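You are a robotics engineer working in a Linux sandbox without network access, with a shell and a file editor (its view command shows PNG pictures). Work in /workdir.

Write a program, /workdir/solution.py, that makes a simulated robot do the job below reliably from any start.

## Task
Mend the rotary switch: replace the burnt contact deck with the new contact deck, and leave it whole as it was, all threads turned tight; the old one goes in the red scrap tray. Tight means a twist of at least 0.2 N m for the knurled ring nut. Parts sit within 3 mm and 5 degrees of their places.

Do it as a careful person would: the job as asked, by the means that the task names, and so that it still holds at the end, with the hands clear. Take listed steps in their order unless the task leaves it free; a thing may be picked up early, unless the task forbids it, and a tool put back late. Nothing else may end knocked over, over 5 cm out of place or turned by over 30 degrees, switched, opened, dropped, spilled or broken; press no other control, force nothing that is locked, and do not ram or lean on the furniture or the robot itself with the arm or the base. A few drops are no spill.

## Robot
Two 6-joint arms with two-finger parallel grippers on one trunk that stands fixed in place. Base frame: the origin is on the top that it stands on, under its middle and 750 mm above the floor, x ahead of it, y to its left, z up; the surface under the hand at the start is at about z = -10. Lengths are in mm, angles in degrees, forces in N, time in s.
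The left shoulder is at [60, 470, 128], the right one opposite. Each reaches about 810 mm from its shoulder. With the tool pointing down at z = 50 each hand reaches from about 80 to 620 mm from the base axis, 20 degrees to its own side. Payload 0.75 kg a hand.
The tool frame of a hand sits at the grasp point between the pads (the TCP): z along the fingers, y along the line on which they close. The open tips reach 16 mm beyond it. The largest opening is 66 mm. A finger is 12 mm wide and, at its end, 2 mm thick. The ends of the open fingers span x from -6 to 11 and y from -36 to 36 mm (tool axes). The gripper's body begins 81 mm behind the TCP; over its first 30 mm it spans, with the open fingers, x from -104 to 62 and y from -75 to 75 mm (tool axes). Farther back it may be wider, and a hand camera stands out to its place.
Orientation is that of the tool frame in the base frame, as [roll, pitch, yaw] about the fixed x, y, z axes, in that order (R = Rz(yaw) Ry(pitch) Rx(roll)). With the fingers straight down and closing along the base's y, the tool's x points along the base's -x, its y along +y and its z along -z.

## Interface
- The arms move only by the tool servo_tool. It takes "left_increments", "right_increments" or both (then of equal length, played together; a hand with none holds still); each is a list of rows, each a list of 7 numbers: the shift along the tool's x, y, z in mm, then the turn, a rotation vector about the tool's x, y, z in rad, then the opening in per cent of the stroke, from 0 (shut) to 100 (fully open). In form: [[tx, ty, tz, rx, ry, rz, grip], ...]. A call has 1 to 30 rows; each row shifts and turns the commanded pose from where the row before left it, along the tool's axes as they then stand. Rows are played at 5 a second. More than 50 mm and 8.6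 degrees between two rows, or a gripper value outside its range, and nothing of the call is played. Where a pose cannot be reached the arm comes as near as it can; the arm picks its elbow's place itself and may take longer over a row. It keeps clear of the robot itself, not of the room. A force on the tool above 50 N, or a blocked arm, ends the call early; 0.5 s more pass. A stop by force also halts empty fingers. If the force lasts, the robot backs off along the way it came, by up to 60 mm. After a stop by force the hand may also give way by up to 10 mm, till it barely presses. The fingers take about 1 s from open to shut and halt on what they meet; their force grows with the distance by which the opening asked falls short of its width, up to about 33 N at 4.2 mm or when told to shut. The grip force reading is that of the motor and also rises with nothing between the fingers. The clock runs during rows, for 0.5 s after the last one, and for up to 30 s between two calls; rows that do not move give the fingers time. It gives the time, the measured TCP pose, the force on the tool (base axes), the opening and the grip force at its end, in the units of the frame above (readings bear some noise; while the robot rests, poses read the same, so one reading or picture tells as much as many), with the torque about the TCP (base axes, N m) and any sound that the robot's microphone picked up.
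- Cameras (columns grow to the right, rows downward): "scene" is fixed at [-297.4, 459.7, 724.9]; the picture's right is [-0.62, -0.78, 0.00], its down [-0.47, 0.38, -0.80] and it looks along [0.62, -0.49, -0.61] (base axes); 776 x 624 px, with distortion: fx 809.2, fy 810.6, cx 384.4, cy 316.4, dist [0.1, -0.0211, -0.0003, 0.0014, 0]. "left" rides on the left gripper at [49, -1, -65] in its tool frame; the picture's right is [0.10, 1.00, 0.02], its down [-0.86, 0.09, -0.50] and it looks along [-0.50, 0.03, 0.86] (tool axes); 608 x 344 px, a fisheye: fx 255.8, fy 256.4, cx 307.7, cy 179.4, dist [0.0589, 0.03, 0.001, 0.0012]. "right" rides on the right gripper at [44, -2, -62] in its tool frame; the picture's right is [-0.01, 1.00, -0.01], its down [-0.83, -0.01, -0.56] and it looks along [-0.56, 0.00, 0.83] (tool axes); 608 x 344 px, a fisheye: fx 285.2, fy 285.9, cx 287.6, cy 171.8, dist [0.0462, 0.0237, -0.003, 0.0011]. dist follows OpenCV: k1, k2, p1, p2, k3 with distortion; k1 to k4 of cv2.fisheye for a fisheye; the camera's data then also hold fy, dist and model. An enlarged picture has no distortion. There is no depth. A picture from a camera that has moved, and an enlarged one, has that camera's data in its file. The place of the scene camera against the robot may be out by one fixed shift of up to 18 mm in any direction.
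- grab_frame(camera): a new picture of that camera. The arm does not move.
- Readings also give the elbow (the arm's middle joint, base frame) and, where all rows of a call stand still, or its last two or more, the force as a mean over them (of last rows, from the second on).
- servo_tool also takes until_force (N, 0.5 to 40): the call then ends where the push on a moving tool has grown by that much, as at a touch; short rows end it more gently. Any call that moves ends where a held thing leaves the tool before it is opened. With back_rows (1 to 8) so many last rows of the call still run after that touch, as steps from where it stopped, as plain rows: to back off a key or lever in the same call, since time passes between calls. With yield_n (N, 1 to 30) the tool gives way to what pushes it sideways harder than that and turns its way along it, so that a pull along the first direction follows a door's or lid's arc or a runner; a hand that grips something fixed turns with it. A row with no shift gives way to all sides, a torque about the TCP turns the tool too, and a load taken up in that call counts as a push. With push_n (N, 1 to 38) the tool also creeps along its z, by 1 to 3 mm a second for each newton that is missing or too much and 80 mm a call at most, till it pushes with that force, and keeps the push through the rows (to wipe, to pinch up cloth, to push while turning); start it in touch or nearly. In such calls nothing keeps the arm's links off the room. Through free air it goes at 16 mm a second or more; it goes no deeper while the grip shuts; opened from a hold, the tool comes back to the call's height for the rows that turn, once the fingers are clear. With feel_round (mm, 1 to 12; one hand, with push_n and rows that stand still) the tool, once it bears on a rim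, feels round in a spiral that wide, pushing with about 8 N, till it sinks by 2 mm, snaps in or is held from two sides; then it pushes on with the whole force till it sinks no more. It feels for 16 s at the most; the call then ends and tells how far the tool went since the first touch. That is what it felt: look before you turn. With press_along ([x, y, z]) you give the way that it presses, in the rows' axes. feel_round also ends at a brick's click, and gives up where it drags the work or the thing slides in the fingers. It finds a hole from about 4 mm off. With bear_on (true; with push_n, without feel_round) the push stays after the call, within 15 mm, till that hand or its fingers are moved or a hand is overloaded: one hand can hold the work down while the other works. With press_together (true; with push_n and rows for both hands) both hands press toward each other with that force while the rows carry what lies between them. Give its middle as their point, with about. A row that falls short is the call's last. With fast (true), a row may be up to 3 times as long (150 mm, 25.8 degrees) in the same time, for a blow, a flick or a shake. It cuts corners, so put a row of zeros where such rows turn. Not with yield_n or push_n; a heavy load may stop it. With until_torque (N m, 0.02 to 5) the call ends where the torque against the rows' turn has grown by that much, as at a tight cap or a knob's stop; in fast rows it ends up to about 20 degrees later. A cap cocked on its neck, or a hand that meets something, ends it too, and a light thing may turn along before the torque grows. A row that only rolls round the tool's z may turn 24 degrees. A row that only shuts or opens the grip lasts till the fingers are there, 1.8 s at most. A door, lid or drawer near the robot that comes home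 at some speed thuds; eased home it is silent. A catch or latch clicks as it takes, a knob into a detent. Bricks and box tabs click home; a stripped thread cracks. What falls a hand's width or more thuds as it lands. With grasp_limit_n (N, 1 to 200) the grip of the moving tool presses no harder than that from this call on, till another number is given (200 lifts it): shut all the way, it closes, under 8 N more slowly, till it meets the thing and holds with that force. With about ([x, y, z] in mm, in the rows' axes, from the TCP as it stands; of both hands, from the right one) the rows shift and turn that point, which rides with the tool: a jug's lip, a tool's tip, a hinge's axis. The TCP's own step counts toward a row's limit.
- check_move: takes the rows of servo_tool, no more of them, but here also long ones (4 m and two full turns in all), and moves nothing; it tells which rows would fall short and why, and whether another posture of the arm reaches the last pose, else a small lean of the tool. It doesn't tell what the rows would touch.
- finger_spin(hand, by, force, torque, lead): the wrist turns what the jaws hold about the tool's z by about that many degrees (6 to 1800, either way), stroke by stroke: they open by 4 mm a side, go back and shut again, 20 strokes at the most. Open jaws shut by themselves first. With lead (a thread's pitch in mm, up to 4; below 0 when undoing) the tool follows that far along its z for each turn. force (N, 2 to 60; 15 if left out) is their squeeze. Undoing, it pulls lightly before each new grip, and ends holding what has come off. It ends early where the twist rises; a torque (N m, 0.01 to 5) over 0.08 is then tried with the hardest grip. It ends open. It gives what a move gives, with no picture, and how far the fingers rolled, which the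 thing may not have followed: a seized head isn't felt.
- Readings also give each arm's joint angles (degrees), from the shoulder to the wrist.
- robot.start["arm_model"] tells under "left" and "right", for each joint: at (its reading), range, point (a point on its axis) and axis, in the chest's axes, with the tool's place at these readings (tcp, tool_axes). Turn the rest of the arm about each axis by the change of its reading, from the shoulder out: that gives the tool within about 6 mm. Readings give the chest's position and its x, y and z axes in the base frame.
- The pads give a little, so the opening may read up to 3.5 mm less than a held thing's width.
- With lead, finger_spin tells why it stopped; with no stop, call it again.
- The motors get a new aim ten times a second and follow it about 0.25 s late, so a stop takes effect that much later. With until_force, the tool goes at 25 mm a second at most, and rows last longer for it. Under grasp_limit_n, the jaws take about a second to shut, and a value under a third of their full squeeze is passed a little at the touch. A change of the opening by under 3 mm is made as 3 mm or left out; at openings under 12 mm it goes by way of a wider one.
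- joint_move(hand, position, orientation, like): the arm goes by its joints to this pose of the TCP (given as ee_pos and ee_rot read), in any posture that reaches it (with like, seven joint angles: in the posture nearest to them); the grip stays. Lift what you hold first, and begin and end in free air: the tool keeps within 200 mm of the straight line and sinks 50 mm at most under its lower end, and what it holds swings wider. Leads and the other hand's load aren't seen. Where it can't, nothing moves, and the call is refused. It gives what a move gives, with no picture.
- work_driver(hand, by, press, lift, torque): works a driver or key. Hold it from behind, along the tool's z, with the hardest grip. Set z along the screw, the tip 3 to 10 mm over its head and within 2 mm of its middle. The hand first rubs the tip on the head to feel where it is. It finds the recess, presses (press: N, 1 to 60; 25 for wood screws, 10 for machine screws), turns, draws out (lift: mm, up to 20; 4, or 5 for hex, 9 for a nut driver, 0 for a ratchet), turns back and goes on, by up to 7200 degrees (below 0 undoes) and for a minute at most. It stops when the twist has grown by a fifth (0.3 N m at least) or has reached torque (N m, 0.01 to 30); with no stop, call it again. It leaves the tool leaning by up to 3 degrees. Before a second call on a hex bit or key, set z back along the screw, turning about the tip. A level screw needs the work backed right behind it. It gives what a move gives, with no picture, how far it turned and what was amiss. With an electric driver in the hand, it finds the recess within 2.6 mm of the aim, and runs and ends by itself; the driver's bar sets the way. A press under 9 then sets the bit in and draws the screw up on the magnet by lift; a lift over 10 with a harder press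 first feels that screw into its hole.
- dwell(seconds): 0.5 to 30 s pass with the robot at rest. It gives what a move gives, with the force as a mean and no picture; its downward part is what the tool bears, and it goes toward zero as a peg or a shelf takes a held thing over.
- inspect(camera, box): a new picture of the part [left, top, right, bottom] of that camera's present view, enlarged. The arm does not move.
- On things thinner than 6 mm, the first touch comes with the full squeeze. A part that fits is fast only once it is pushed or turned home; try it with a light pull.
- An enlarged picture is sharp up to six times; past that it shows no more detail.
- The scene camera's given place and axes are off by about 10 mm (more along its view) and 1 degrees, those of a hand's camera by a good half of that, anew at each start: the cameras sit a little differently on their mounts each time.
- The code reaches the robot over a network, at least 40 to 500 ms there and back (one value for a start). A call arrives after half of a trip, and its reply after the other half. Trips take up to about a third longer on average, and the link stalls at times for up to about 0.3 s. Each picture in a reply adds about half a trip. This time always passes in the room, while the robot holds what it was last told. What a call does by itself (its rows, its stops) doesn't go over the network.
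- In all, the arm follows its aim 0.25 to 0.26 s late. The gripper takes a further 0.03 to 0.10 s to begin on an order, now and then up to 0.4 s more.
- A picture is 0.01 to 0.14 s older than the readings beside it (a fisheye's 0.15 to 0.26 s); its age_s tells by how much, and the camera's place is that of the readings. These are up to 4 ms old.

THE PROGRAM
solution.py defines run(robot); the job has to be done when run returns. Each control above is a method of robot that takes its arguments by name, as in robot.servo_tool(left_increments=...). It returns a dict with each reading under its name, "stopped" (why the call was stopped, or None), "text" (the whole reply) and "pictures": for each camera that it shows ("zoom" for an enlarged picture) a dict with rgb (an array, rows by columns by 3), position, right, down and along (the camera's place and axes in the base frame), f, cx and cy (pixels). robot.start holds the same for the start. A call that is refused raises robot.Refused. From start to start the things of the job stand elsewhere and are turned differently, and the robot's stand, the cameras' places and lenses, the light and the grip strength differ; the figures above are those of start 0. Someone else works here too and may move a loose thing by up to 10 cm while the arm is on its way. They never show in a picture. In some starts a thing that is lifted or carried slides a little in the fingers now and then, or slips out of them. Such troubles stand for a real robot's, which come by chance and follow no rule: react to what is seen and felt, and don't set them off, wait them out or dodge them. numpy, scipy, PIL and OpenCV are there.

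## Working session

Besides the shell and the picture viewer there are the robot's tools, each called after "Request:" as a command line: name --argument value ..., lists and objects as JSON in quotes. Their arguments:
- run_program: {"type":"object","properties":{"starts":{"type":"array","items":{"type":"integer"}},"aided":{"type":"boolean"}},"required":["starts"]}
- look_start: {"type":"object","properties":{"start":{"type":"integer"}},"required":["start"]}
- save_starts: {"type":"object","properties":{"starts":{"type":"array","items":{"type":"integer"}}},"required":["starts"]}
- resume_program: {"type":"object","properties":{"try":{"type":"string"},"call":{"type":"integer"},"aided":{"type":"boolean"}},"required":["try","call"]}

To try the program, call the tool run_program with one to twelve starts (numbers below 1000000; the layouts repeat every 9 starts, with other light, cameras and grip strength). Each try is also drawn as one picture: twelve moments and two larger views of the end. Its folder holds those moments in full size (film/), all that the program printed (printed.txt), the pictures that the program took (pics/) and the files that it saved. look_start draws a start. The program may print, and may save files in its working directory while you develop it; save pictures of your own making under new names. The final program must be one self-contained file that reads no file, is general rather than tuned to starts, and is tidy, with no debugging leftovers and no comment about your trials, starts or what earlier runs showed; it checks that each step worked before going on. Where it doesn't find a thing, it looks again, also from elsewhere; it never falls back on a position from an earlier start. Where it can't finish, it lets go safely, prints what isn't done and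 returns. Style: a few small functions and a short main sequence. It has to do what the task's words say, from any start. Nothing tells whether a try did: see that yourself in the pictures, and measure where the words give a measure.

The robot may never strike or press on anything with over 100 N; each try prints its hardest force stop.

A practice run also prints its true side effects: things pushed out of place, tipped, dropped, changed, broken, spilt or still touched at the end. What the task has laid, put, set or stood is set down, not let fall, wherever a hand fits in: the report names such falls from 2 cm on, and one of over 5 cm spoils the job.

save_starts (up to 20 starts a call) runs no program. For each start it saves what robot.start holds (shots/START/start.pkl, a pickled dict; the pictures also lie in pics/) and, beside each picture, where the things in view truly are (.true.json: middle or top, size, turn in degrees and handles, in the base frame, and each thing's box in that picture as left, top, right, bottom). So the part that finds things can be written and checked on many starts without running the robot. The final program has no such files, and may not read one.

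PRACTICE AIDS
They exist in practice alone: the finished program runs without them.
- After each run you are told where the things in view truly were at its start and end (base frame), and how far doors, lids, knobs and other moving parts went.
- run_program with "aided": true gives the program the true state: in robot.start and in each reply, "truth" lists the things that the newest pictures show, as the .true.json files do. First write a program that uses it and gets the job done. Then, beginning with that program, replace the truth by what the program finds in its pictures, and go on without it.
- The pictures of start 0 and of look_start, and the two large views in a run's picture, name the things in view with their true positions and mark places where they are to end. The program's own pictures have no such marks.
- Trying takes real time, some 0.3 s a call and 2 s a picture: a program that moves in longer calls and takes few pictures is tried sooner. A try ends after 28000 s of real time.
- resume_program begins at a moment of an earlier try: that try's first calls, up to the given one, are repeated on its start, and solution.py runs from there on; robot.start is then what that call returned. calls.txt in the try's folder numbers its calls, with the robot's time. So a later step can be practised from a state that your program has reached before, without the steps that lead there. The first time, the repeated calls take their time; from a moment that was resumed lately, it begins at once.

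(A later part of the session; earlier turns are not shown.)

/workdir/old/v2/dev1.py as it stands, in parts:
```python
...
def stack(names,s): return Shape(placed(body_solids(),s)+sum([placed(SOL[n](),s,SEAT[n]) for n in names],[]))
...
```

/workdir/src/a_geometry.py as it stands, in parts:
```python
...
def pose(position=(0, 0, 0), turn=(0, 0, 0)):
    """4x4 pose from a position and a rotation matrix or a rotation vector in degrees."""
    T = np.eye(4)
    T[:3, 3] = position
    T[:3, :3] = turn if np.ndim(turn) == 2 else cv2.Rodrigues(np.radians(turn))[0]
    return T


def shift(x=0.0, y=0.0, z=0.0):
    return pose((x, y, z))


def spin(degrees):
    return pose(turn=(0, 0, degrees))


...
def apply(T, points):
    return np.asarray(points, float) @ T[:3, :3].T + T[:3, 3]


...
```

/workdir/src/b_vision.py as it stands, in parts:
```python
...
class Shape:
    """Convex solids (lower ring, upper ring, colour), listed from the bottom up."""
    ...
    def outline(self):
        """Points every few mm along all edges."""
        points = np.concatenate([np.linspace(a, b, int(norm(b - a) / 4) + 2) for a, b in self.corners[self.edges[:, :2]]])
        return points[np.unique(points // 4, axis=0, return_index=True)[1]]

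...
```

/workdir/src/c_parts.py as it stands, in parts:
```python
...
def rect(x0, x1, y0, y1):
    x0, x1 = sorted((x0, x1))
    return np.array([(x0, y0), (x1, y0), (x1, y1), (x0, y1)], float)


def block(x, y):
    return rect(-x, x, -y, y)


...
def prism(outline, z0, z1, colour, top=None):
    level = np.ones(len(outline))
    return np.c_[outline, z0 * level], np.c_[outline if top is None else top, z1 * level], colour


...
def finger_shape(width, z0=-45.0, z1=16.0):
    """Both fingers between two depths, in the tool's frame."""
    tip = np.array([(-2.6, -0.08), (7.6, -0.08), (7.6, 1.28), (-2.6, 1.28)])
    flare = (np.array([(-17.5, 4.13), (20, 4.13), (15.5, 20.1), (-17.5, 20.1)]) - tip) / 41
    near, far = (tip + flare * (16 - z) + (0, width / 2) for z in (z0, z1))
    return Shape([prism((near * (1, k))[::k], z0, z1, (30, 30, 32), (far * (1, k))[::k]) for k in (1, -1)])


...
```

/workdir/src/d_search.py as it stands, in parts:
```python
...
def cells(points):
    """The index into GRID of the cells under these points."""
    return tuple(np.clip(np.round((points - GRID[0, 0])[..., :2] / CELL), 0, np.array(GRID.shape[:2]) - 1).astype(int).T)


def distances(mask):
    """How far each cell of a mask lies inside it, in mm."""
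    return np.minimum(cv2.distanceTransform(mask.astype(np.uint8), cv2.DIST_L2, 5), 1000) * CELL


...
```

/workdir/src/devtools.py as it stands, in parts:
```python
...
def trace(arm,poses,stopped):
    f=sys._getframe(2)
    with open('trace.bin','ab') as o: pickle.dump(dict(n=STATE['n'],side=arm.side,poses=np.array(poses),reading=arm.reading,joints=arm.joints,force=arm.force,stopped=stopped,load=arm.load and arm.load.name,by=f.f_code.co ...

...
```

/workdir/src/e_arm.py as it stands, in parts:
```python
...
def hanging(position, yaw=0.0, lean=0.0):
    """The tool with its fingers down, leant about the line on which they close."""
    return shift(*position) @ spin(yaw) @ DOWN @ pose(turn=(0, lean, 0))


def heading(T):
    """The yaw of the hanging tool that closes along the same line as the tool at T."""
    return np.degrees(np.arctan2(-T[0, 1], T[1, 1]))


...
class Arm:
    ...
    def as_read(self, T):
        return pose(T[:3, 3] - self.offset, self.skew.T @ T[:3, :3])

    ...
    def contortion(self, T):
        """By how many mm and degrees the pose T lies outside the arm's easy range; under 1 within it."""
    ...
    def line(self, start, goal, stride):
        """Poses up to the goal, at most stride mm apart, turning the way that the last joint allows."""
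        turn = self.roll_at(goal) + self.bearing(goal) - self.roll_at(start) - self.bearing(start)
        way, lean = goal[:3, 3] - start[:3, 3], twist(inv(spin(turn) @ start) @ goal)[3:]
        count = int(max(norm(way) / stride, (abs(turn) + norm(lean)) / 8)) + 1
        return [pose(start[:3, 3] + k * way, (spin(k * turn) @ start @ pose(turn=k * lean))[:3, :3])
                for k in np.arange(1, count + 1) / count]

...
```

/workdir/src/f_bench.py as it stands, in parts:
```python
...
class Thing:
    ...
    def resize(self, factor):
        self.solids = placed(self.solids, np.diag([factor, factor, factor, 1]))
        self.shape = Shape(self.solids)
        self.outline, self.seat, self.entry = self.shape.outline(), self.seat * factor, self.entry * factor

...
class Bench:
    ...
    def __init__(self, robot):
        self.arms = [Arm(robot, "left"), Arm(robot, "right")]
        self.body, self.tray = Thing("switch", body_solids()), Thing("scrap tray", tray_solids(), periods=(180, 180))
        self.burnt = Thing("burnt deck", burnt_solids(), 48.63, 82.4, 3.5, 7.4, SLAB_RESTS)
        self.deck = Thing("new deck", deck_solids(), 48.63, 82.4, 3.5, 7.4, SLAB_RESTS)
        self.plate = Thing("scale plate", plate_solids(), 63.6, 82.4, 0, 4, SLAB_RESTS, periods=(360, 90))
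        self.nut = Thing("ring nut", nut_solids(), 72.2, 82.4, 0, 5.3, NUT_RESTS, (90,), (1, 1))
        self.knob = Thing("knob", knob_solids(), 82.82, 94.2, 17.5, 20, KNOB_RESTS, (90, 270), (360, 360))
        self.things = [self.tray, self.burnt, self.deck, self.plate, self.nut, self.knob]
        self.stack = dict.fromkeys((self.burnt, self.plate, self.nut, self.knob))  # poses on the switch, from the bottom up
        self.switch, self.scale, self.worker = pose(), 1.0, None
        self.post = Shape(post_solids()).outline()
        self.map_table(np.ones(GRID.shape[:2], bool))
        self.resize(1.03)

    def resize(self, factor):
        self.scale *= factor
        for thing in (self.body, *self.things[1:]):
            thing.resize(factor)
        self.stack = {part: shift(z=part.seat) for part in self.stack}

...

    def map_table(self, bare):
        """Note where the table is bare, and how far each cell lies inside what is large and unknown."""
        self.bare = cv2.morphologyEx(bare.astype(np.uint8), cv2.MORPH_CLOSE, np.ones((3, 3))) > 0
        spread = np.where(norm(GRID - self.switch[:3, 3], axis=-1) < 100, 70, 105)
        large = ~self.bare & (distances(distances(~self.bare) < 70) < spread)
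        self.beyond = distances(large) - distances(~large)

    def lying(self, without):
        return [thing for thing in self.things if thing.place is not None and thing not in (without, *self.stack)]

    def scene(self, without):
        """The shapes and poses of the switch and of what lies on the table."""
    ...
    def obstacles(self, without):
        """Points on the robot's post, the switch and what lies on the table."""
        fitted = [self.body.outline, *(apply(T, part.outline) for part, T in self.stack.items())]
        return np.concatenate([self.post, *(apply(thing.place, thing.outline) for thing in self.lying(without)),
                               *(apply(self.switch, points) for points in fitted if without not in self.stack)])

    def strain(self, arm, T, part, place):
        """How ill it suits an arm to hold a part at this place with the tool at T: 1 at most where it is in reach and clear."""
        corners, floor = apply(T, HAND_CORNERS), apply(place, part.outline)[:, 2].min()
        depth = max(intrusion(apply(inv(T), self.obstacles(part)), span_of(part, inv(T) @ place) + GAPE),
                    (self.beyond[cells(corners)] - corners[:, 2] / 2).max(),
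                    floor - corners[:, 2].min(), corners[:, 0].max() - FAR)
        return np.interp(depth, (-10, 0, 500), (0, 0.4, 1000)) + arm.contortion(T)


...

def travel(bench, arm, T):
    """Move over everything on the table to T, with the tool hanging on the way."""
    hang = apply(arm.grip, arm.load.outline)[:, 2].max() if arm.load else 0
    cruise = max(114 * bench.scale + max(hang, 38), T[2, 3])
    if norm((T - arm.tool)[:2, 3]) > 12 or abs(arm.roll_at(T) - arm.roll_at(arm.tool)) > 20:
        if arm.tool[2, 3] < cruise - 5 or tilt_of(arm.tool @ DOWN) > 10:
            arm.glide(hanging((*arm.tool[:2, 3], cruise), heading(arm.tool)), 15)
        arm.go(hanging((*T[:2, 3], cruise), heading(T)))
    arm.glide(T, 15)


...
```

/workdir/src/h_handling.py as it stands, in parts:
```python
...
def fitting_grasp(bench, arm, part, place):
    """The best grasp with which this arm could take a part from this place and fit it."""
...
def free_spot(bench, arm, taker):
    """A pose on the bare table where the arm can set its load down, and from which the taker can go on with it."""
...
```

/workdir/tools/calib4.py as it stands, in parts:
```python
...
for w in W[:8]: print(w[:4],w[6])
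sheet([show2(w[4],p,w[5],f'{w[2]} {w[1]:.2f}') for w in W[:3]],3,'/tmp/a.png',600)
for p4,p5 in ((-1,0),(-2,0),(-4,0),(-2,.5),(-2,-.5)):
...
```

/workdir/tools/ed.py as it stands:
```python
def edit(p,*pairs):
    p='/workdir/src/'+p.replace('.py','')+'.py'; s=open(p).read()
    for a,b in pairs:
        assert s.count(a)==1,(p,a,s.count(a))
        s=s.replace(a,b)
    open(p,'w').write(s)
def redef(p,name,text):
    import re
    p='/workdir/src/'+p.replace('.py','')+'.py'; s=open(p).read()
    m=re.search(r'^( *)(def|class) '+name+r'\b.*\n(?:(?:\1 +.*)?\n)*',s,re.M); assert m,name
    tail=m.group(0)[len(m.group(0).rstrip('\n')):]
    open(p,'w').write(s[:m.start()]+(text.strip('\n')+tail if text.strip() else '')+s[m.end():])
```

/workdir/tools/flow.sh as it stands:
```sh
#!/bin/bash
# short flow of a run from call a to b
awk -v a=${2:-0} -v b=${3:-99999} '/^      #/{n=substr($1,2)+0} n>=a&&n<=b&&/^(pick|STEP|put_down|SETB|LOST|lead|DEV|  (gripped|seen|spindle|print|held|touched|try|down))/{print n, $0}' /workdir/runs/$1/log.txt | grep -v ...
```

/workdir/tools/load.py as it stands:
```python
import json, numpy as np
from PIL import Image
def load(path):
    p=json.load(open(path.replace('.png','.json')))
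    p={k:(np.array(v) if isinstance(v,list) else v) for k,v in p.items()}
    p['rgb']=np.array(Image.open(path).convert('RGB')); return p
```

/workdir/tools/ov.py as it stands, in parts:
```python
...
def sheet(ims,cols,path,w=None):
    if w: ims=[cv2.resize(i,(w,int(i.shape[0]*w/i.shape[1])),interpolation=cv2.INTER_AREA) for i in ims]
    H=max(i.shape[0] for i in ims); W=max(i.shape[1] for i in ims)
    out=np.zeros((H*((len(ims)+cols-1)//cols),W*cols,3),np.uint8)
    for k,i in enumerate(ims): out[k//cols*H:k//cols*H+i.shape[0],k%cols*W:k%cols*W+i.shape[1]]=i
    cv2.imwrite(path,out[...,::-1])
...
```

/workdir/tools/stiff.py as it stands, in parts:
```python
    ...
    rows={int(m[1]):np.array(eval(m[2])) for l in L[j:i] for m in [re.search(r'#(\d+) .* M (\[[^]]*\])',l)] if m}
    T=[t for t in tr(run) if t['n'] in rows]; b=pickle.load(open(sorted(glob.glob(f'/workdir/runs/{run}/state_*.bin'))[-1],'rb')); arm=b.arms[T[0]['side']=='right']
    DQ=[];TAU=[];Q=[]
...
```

```bash
cd /workdir && python - <<'EOF'
import json,glob
for s in (6,5,0):
    f=glob.glob(f'shots/{s}/pics/*scene*.true.json')[0]
    print([t for t in json.load(open(f)) if 'leaf' in str(t)] if isinstance(json.load(open(f)),list) else json.load(open(f)))
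EOF
tools/flow.sh 044_start69 0 999 'seen|held|spindle|print|try|down \[|gripped|touched'
```

```text
{'time_s': 0.0, 'things': [{'name': 'new contact deck', 'centre': [200.0, -138.0, 4.0], 'size': [50.0, 44.0, 15.0], 'yaw': -80.0, 'tilt': 0, 'foot_top_z': [-4.0, 11.0], 'box': [347, 459, 406, 518]}, {'name': 'scale plate', 'centre': [310.0, 11.0, 64.0], 'size': [54.0, 54.0, 8.0], 'yaw': -101.0, 'tilt': 0, 'foot_top_z': [59.0, 68.0], 'box': [285, 301, 355, 349]}, {'name': 'knurled ring nut', 'centre': [310.0, 11.0, 73.0], 'size': [28.0, 28.0, 10.0], 'yaw': 38.0, 'tilt': 0, 'foot_top_z': [68.0, 78.0], 'box': [307, 306, 332, 325]}, {'name': 'pointer knob', 'centre': [311.0, 11.0, 93.0], 'size': [20.0, 44.0, 25.0], 'yaw': -101.0, 'tilt': 0, 'foot_top_z': [80.0, 105.0], 'box': [301, 282, 336, 317]}, {'name': 'burnt contact deck', 'centre': [310.0, 11.0, 52.0], 'size': [50.0, 44.0, 15.0], 'yaw': -101.0, 'tilt': 0, 'foot_top_z': [45.0, 59.0], 'box': [292, 328, 349, 354]}, {'name': 'red scrap tray', 'top': [435.0, -273.0, 0.0], 'size': [121.0, 85.0], 'yaw': -128.0}, {'name': 'switch leaflet', 'centre': [477.0, 76.0, 134.0], 'size': [436.0, 200.0, 276.0], 'yaw': -100.0, 'tilt': 0, 'foot_top_z': [-4.0, 272.0], 'box': [189, 21, 560, 393]}, {'name': 'red scrap tray', 'centre': [435.0, -273.0, 8.0], 'size': [129.0, 93.0, 23.0], 'yaw': -128.0, 'tilt': 0, 'foot_top_z': [-4.0, 20.0], 'box': [535, 336, 674, 457]}]}
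{'time_s': 0.0, 'things': [{'name': 'new contact deck', 'centre': [133.0, -4.0, 2.0], 'size': [52.0, 46.0, 15.0], 'yaw': -87.0, 'tilt': 0, 'foot_top_z': [-6.0, 10.0], 'box': [402, 445, 462, 481]}, {'name': 'scale plate', 'centre': [298.0, 71.0, 64.0], 'size': [56.0, 56.0, 9.0], 'yaw': -86.0, 'tilt': 0, 'foot_top_z': [60.0, 68.0], 'box': [256, 378, 322, 401]}, {'name': 'knurled ring nut', 'centre': [298.0, 71.0, 75.0], 'size': [29.0, 29.0, 11.0], 'yaw': -127.0, 'tilt': 0, 'foot_top_z': [69.0, 80.0], 'box': [276, 373, 301, 386]}, {'name': 'pointer knob', 'centre': [298.0, 71.0, 94.0], 'size': [21.0, 46.0, 26.0], 'yaw': -86.0, 'tilt': 0, 'foot_top_z': [81.0, 107.0], 'box': [274, 349, 303, 376]}, {'name': 'burnt contact deck', 'centre': [298.0, 71.0, 52.0], 'size': [52.0, 46.0, 15.0], 'yaw': -86.0, 'tilt': 0, 'foot_top_z': [44.0, 60.0], 'box': [261, 393, 317, 413]}, {'name': 'red scrap tray', 'top': [392.0, -260.0, -2.0], 'size': [115.0, 90.0], 'yaw': -68.0}, {'name': 'switch leaflet', 'centre': [498.0, 184.0, 132.0], 'size': [438.0, 201.0, 276.0], 'yaw': -69.0, 'tilt': 0, 'foot_top_z': [-6.0, 271.0], 'box': [-15, 202, 280, 510]}, {'name': 'red scrap tray', 'centre': [392.0, -260.0, 5.0], 'size': [123.0, 98.0, 22.0], 'yaw': -68.0, 'tilt': 0, 'foot_top_z': [-6.0, 16.0], 'box': [391, 353, 480, 392]}]}
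{'time_s': 0.0, 'things': [{'name': 'new contact deck', 'centre': [193.0, -26.0, -2.0], 'size': [51.0, 46.0, 15.0], 'yaw': -24.0, 'tilt': 0, 'foot_top_z': [-10.0, 6.0], 'box': [430, 424, 480, 468]}, {'name': 'scale plate', 'centre': [300.0, 106.0, 60.0], 'size': [56.0, 56.0, 9.0], 'yaw': -82.0, 'tilt': 0, 'foot_top_z': [55.0, 64.0], 'box': [273, 390, 342, 435]}, {'name': 'knurled ring nut', 'centre': [300.0, 106.0, 71.0], 'size': [29.0, 29.0, 11.0], 'yaw': -3.0, 'tilt': 0, 'foot_top_z': [66.0, 77.0], 'box': [294, 392, 320, 410]}, {'name': 'pointer knob', 'centre': [301.0, 106.0, 90.0], 'size': [21.0, 46.0, 26.0], 'yaw': -82.0, 'tilt': 0, 'foot_top_z': [77.0, 103.0], 'box': [290, 369, 322, 403]}, {'name': 'burnt contact deck', 'centre': [300.0, 106.0, 48.0], 'size': [51.0, 46.0, 15.0], 'yaw': -82.0, 'tilt': 0, 'foot_top_z': [40.0, 55.0], 'box': [280, 413, 337, 439]}, {'name': 'red scrap tray', 'top': [287.0, -186.0, -6.0], 'size': [118.0, 91.0], 'yaw': -86.0}, {'name': 'switch leaflet', 'centre': [494.0, 223.0, 114.0], 'size': [392.0, 180.0, 247.0], 'yaw': -85.0, 'tilt': 0, 'foot_top_z': [-10.0, 238.0], 'box': [-10, 180, 313, 523]}, {'name': 'red scrap tray', 'centre': [287.0, -186.0, 1.0], 'size': [126.0, 99.0, 22.0], 'yaw': -86.0, 'tilt': 0, 'foot_top_z': [-10.0, 12.0], 'box': [436, 308, 555, 395]}]}
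 STEP survey
95 STEP take_off knob
95 pick left knob 90.0 0.0 0.38 [309.0 12.2 81.3 -0. -0. -101.1]
121 put_down left knob [263.44 152.6 0.0 0.1 0.0 -135.0] 0.1
140 STEP take_off ring nut
194 pick left ring nut 30.0 0.0 0.17 [308.0 12.2 78.6 0.1 -0.2 -100.9]
218 put_down left ring nut [168.01 140. 0.0 0.1 -0.0 -105. ] 0.09
237 STEP take_off scale plate
237 pick left scale plate -0.0 0.0 0.3 [309.04 12.2 62.4 -0. -0. -101.1]
264 put_down left scale plate [324.01 212.0 0.1 0.2 -0.1 -44.9] 0.29
283 STEP scrap burnt deck
283 pick right burnt deck 180.0 0.0 0.12 [309.0 12.2 47.7 -0. -0. -101.1]
315 put_down right burnt deck [435.28 -273.9 4. 0. 0. 140.8] 0.0
338 STEP put_on new deck
338 pick right new deck 180.0 0.0 0.21 [201.4 -138.0 0.2 0.1 0.1 -79.9]
353 put_down right new deck [168.04 8.0 0.1 0.2 -0.2 -74.8] 0.31
378 pick left new deck -0.0 0.0 0.11 [167.9 6.7 0.4 -0.1 -0.5 -74.5]
436 STEP put_on scale plate
442 pick left scale plate -0.0 0.0 0.1 [322.3 212.18 0.4 -0.1 -0.3 -44.6]
503 STEP screw_on ring nut
507 pick left ring nut 30.0 0.0 0.14 [168.7 142.4 -1.6 0.1 -0.3 -104.9]
640 STEP put_on knob
644 pick left knob 90.0 0.0 0.19 [262.7 154.4 -1.6 0.1 -0.0 -134.8]
700 STEP stand_down
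```

View /workdir/runs/044_start69/film.png

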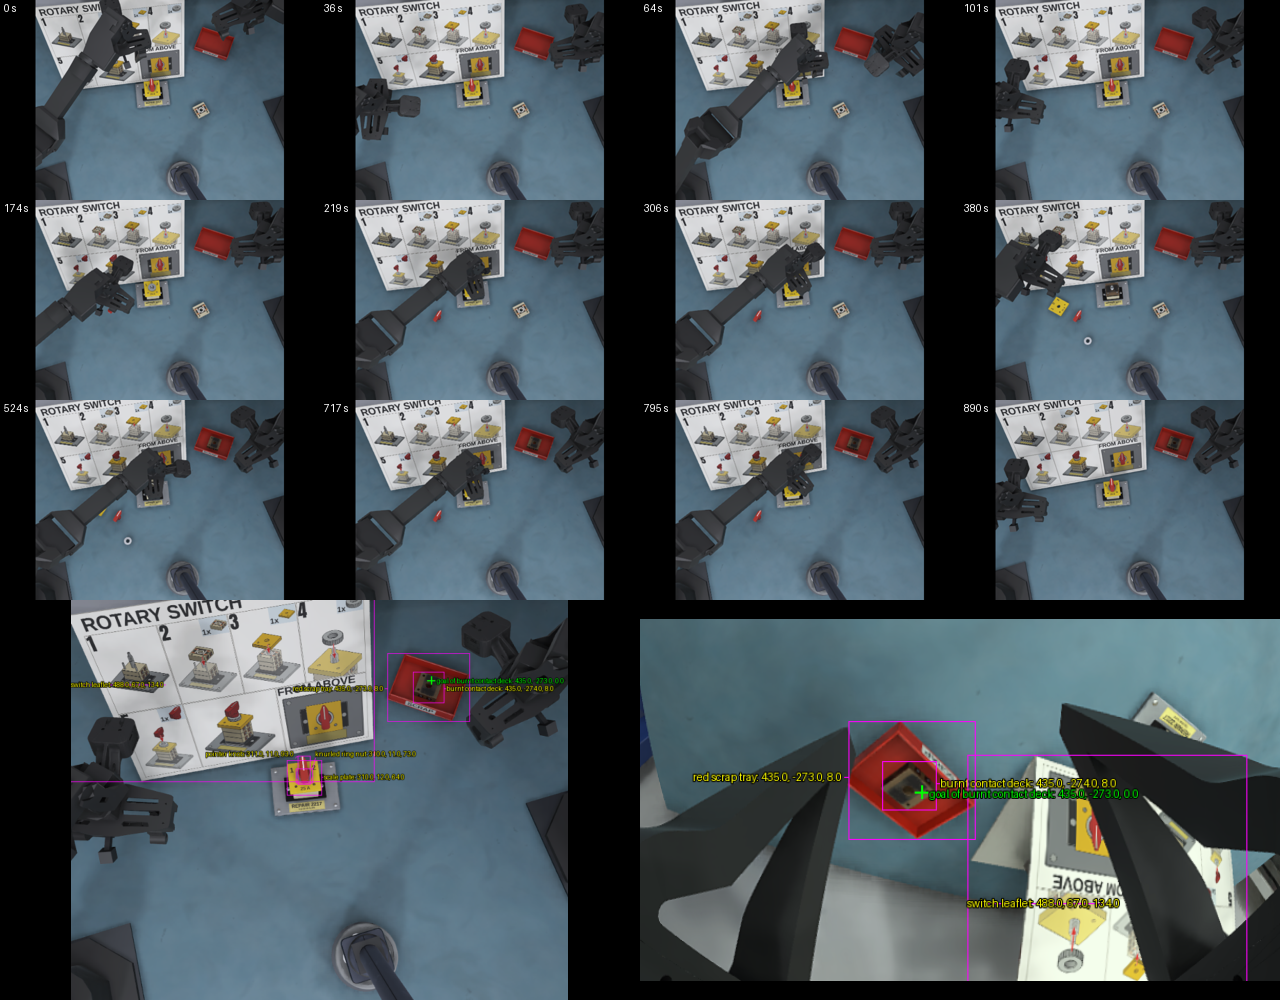

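```bash
cd /workdir/tools && cat > leaf.py <<'EOF'
from ov import *
import json
def tr(run):
    f=open(f'/workdir/runs/{run}/trace.bin','rb'); out=[]
    while True:
        try: out.append(pickle.load(f))
        except EOFError: return out
def leaflet(k):
    t=[t for t in json.load(open(glob.glob(f'/workdir/shots/{k%9}/pics/*left*.true.json')[0]))['things']+json.load(open(glob.glob(f'/workdir/shots/{k%9}/pics/*scene*.true.json')[0]))['things'] if 'leaf' in t['name']]
    t=t[0] if t else dict(centre=[533,47,132],yaw=-95,size=[440,201,278])
    w,d,h=t['size']; P=pose(t['centre'])@spin(t['yaw'])
    return apply(P,[(x,-d/2+(z+h/2)*.49,z) for x in np.linspace(-w/2,w/2,90) for z in np.linspace(-h/2,h/2,60)])
from scipy.spatial import cKDTree
if __name__=='__main__':
 for pat in sys.argv[1:]:
  for dd in sorted(glob.glob(f'/workdir/runs/{pat}*')):
    run=dd.split('/')[-1]; tree=cKDTree(leaflet(int(run.split('start')[1]))); R=[]
    hand=Shape([prism(rect(x0,x1,-y,y),z-50,z,GREY) for x0,x1,y,z in HAND]).outline()
    for t in tr(run):
        pts=np.r_[hand,finger_shape(t['width']).outline()]
        if t['load'] and ('deck' in t['load'] or 'plate' in t['load']): pts=np.r_[pts,Shape([prism(block(25,25),5,20,GREY)]).outline()]
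        b=(1e9,)
        for T in t['poses']:
            d=tree.query(apply(T,pts[::3]),distance_upper_bound=40)[0]; i=d.argmin()
            if d[i]<b[0]: b=(d[i],t['n'],t['side'][0],t['by2'],t['by3'],t['load'],T[:3,3].round(),pts[::3][i].round())
        R.append(b)
    R.sort(key=lambda r:r[0]); seen=set(); print(run)
    for r in R:
        if r[0]<16 and r[2:6] not in seen and len(seen)<4: seen.add(r[2:6]); print('    %.0f'%r[0],*r[1:])
EOF
time python leaf.py 044
```

```text
044_start57
044_start59
    1 463 l travel hover None [349. 405. 153.] [-112.   23. -116.]
    2 490 l travel lower_onto scale plate [358. 450. 101.] [-104.  -23. -158.]
    2 275 l travel put_down scale plate [353. 403. 153.] [-104.   23. -108.]
    6 482 l reach close_on None [362. 455.  18.] [-27. -75. -89.]
044_start60
    8 323 r travel scrap burnt deck [ 386. -154.  175.] [-25.  17.  20.]
044_start61
044_start62
    3 785 l reach close_on None [353. 206.  18.] [-16.  62. -45.]
    3 786 l close_on pick None [353. 206.  18.] [-16.  62. -45.]
    8 787 l pick put_on knob [359. 201.  36.] [-16.  62. -45.]
    11 270 l travel put_down scale plate [358. 428. 146.] [-112.   -8. -108.]
044_start63
044_start64
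044_start65
044_start66
044_start67
    13 543 l close_on pick None [274. 237.   4.] [-16.  62. -45.]
    14 243 l put_down set_aside ring nut [272. 238.   4.] [ 20.  62. -45.]
    14 244 l let_go put_down None [272. 238.   4.] [ 20.  62. -45.]
    15 545 l pick put_on ring nut [283. 236.  20.] [-16.  62. -45.]
044_start68
    1 464 l close_on pick None [354. 453.   4.] [ -27.  -75. -127.]
    1 450 l travel hover None [349. 406. 152.] [-112.   -8. -108.]
    1 273 l put_down set_aside scale plate [353. 452.  14.] [ -27.  -75. -100.]
    1 455 l reach hover None [358. 450.  35.] [ -27.  -75. -100.]
044_start69
    3 312 r travel scrap burnt deck [ 388. -147.  166.] [-25.   6.  20.]
real	0m11.360s
user	0m11.309s
sys	0m0.107s
```

```bash
cd /workdir/tools && grep -a 'put_down\|^pick' ../runs/044_start62/log.txt | grep -a knob | cut -c1-90; cat > maps.py <<'EOF'
from leaf import *
ims=[]
for run in sys.argv[1:]:
    st=sorted(glob.glob(f'/workdir/runs/{run}/state_*.bin'),key=lambda f:int(f.split('_')[-1][:-4]))
    for f in st:
        b=pickle.load(open(f,'rb'))
        if b.plate not in b.stack: break
    im=np.zeros(GRID.shape,np.uint8); im[b.bare]=(60,120,120); im[b.beyond>0]=(150,70,70)
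    im[cells(leaflet(int(run.split('start')[1])))]//=2; im[cells(leaflet(int(run.split('start')[1])))]+=110
    im[cells(b.obstacles(None))]=(255,255,0)
    im=cv2.resize(im[::-1,::-1],None,fx=2,fy=2,interpolation=0); cv2.putText(im,run,(5,330),0,.6,(255,255,255),1); ims.append(im)
sheet(ims,3,'/tmp/a.png')
EOF
python maps.py 044_start{63,64,65,66,67,68,69,61,62}
```

```text
pick left knob 90.0 0.0 0.47 [292.68  84.6   82.21   0.     0.   -86.35]
put_down left knob [ 287.41  224.58    0.     -0.02   -0.01 -135.  ] 0.01
pick left knob 90.0 0.0 0.17 [ 286.09  224.09   -1.33    0.08   -0.64 -135.04]
```

View /tmp/a.png

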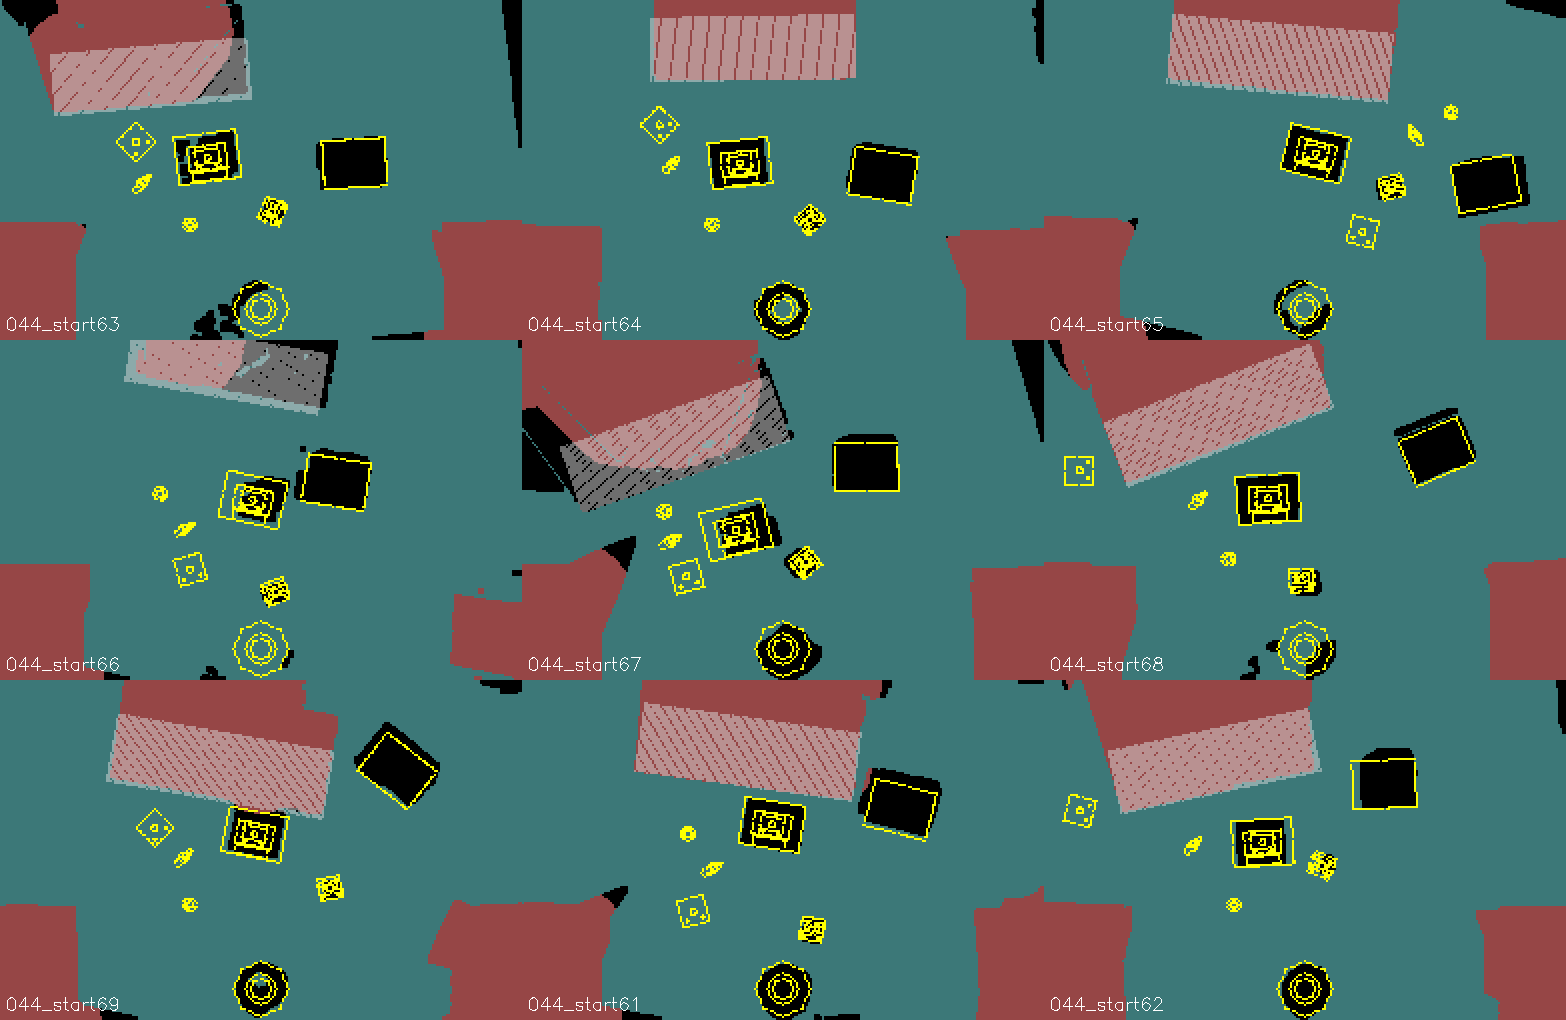

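```bash
cd /workdir && python - <<'EOF'
import sys; sys.path.insert(0,'tools')
from ed import *
redef('f_bench','map_table','''
    def map_table(self, bare):
        """Note where the table is bare, and how far each cell lies inside what is large: such a thing leans back at its front."""
        _, patches = cv2.connectedComponents(cv2.medianBlur(bare.astype(np.uint8), 3))
        self.bare = (patches > 0) & (np.bincount(patches.ravel())[patches] > 400)
        spread = np.where(norm(GRID - self.switch[:3, 3], axis=-1) < 100, 70, 105)
        large = ~self.bare & (distances(distances(~self.bare) < 70) < spread)
        self.beyond = distances(large) - distances(~large)
        front = np.gradient(cv2.GaussianBlur(self.beyond, (0, 0), 2), CELL, axis=0) > 0.7
        self.flank = ~front * np.maximum(0, self.beyond + 20)
''')
edit('f_bench',('''        return np.interp(depth, (-10, 0, 500), (0, 0.4, 1000)) + arm.contortion(T)
''','''        return np.interp(depth, (-10, 0, 500), (0, 0.4, 1000)) + self.flank[cells(corners)].max() / 10 + arm.contortion(T)
'''),('''        arm.go(hanging((*T[:2, 3], cruise), heading(T)))
''','''        cruise_to(bench, arm, hanging((*T[:2, 3], cruise), heading(T)))
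'''),('''def travel(''','''def cruise_to(bench, arm, T):
    """A long move to T, bent round the front of what is large."""
    way = np.array(arm.line(arm.tool, T, 10))
    depths = bench.beyond[cells(way[:, :3, 3])]
    excess = depths - max(depths[0], depths[-1], -50)
    if excess.max() > 15:
        arm.go(shift(x=-excess.max()) @ way[excess.argmax()])
    arm.go(T)


def travel('''))
EOF
cd tools; cat > maps.py <<'EOF'
from leaf import *
ims=[]
for run in sys.argv[1:]:
    b=pickle.load(open(f'/workdir/runs/{run}/state_95.bin','rb')); b.map_table(b.bare); arm=b.worker
    im=np.zeros(GRID.shape,np.uint8); im[b.bare]=(60,120,120); im[b.beyond>0]=(150,70,70); im[b.flank>0]=(90,50,150)
    L=leaflet(int(run.split('start')[1])); im[cells(L)]//=2; im[cells(L)]+=110; out=[]
    for p in (b.knob,b.nut,b.plate):
        p.place=b.switch@b.stack[p]; g=fitting_grasp(b,arm,p,p.place); arm.reading=arm.as_read(p.place@g.pose); b.stack.pop(p); p.place=None
        arm.load,arm.grip=p,inv(g.pose); p.place=free_spot(b,arm,arm); g2=fitting_grasp(b,arm,p,p.place); out+=[round(g.cost,1),p.place[:2,3].round(),round(g2.cost,1)]
        im[cells(apply(p.place@g2.pose,HAND_CORNERS))]=(255,255,255)
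    print(run,*out)
    im[cells(b.obstacles(None))]=(255,255,0)
    im=cv2.resize(im[::-1,::-1],None,fx=2,fy=2,interpolation=0); cv2.putText(im,run,(5,330),0,.6,(255,255,255),1); ims.append(im)
sheet(ims,3,'/tmp/a.png')
EOF
python maps.py 044_start{63,64,65,66,67,68,69,61,62}
```

```text
044_start63 0.5 [251. 237.] 0.2 0.2 [168. 140.] 0.2 0.2 [336. 248.] 0.1
044_start64 0.5 [287. 225.] 0.2 0.2 [168. 140.] 0.2 0.2 [372. 248.] 0.1
044_start65 0.6 [ 347. -220.] 0.4 0.3 [ 396. -292.] 0.2 0.1 [ 156. -112.] 0.0
044_start66 0.4 [240. 153.] 0.1 0.2 [312. 200.] 0.1 0.3 [156. 140.] 0.1
044_start67 0.6 [216. 225.] 0.2 0.3 [144. 188.] 0.2 0.1 [276. 224.] 0.1
044_start68 0.5 [299. 213.] 0.2 0.2 [180. 152.] 0.2 0.2 [408. 500.] 0.1
044_start69 0.4 [263. 153.] 0.2 0.2 [180. 140.] 0.2 0.3 [324. 212.] 0.1
044_start61 0.4 [240. 141.] 0.1 0.2 [312. 188.] 0.2 0.3 [156. 176.] 0.1
044_start62 0.5 [287. 225.] 0.2 0.2 [168. 140.] 0.2 0.2 [204. 212.] 0.1
```

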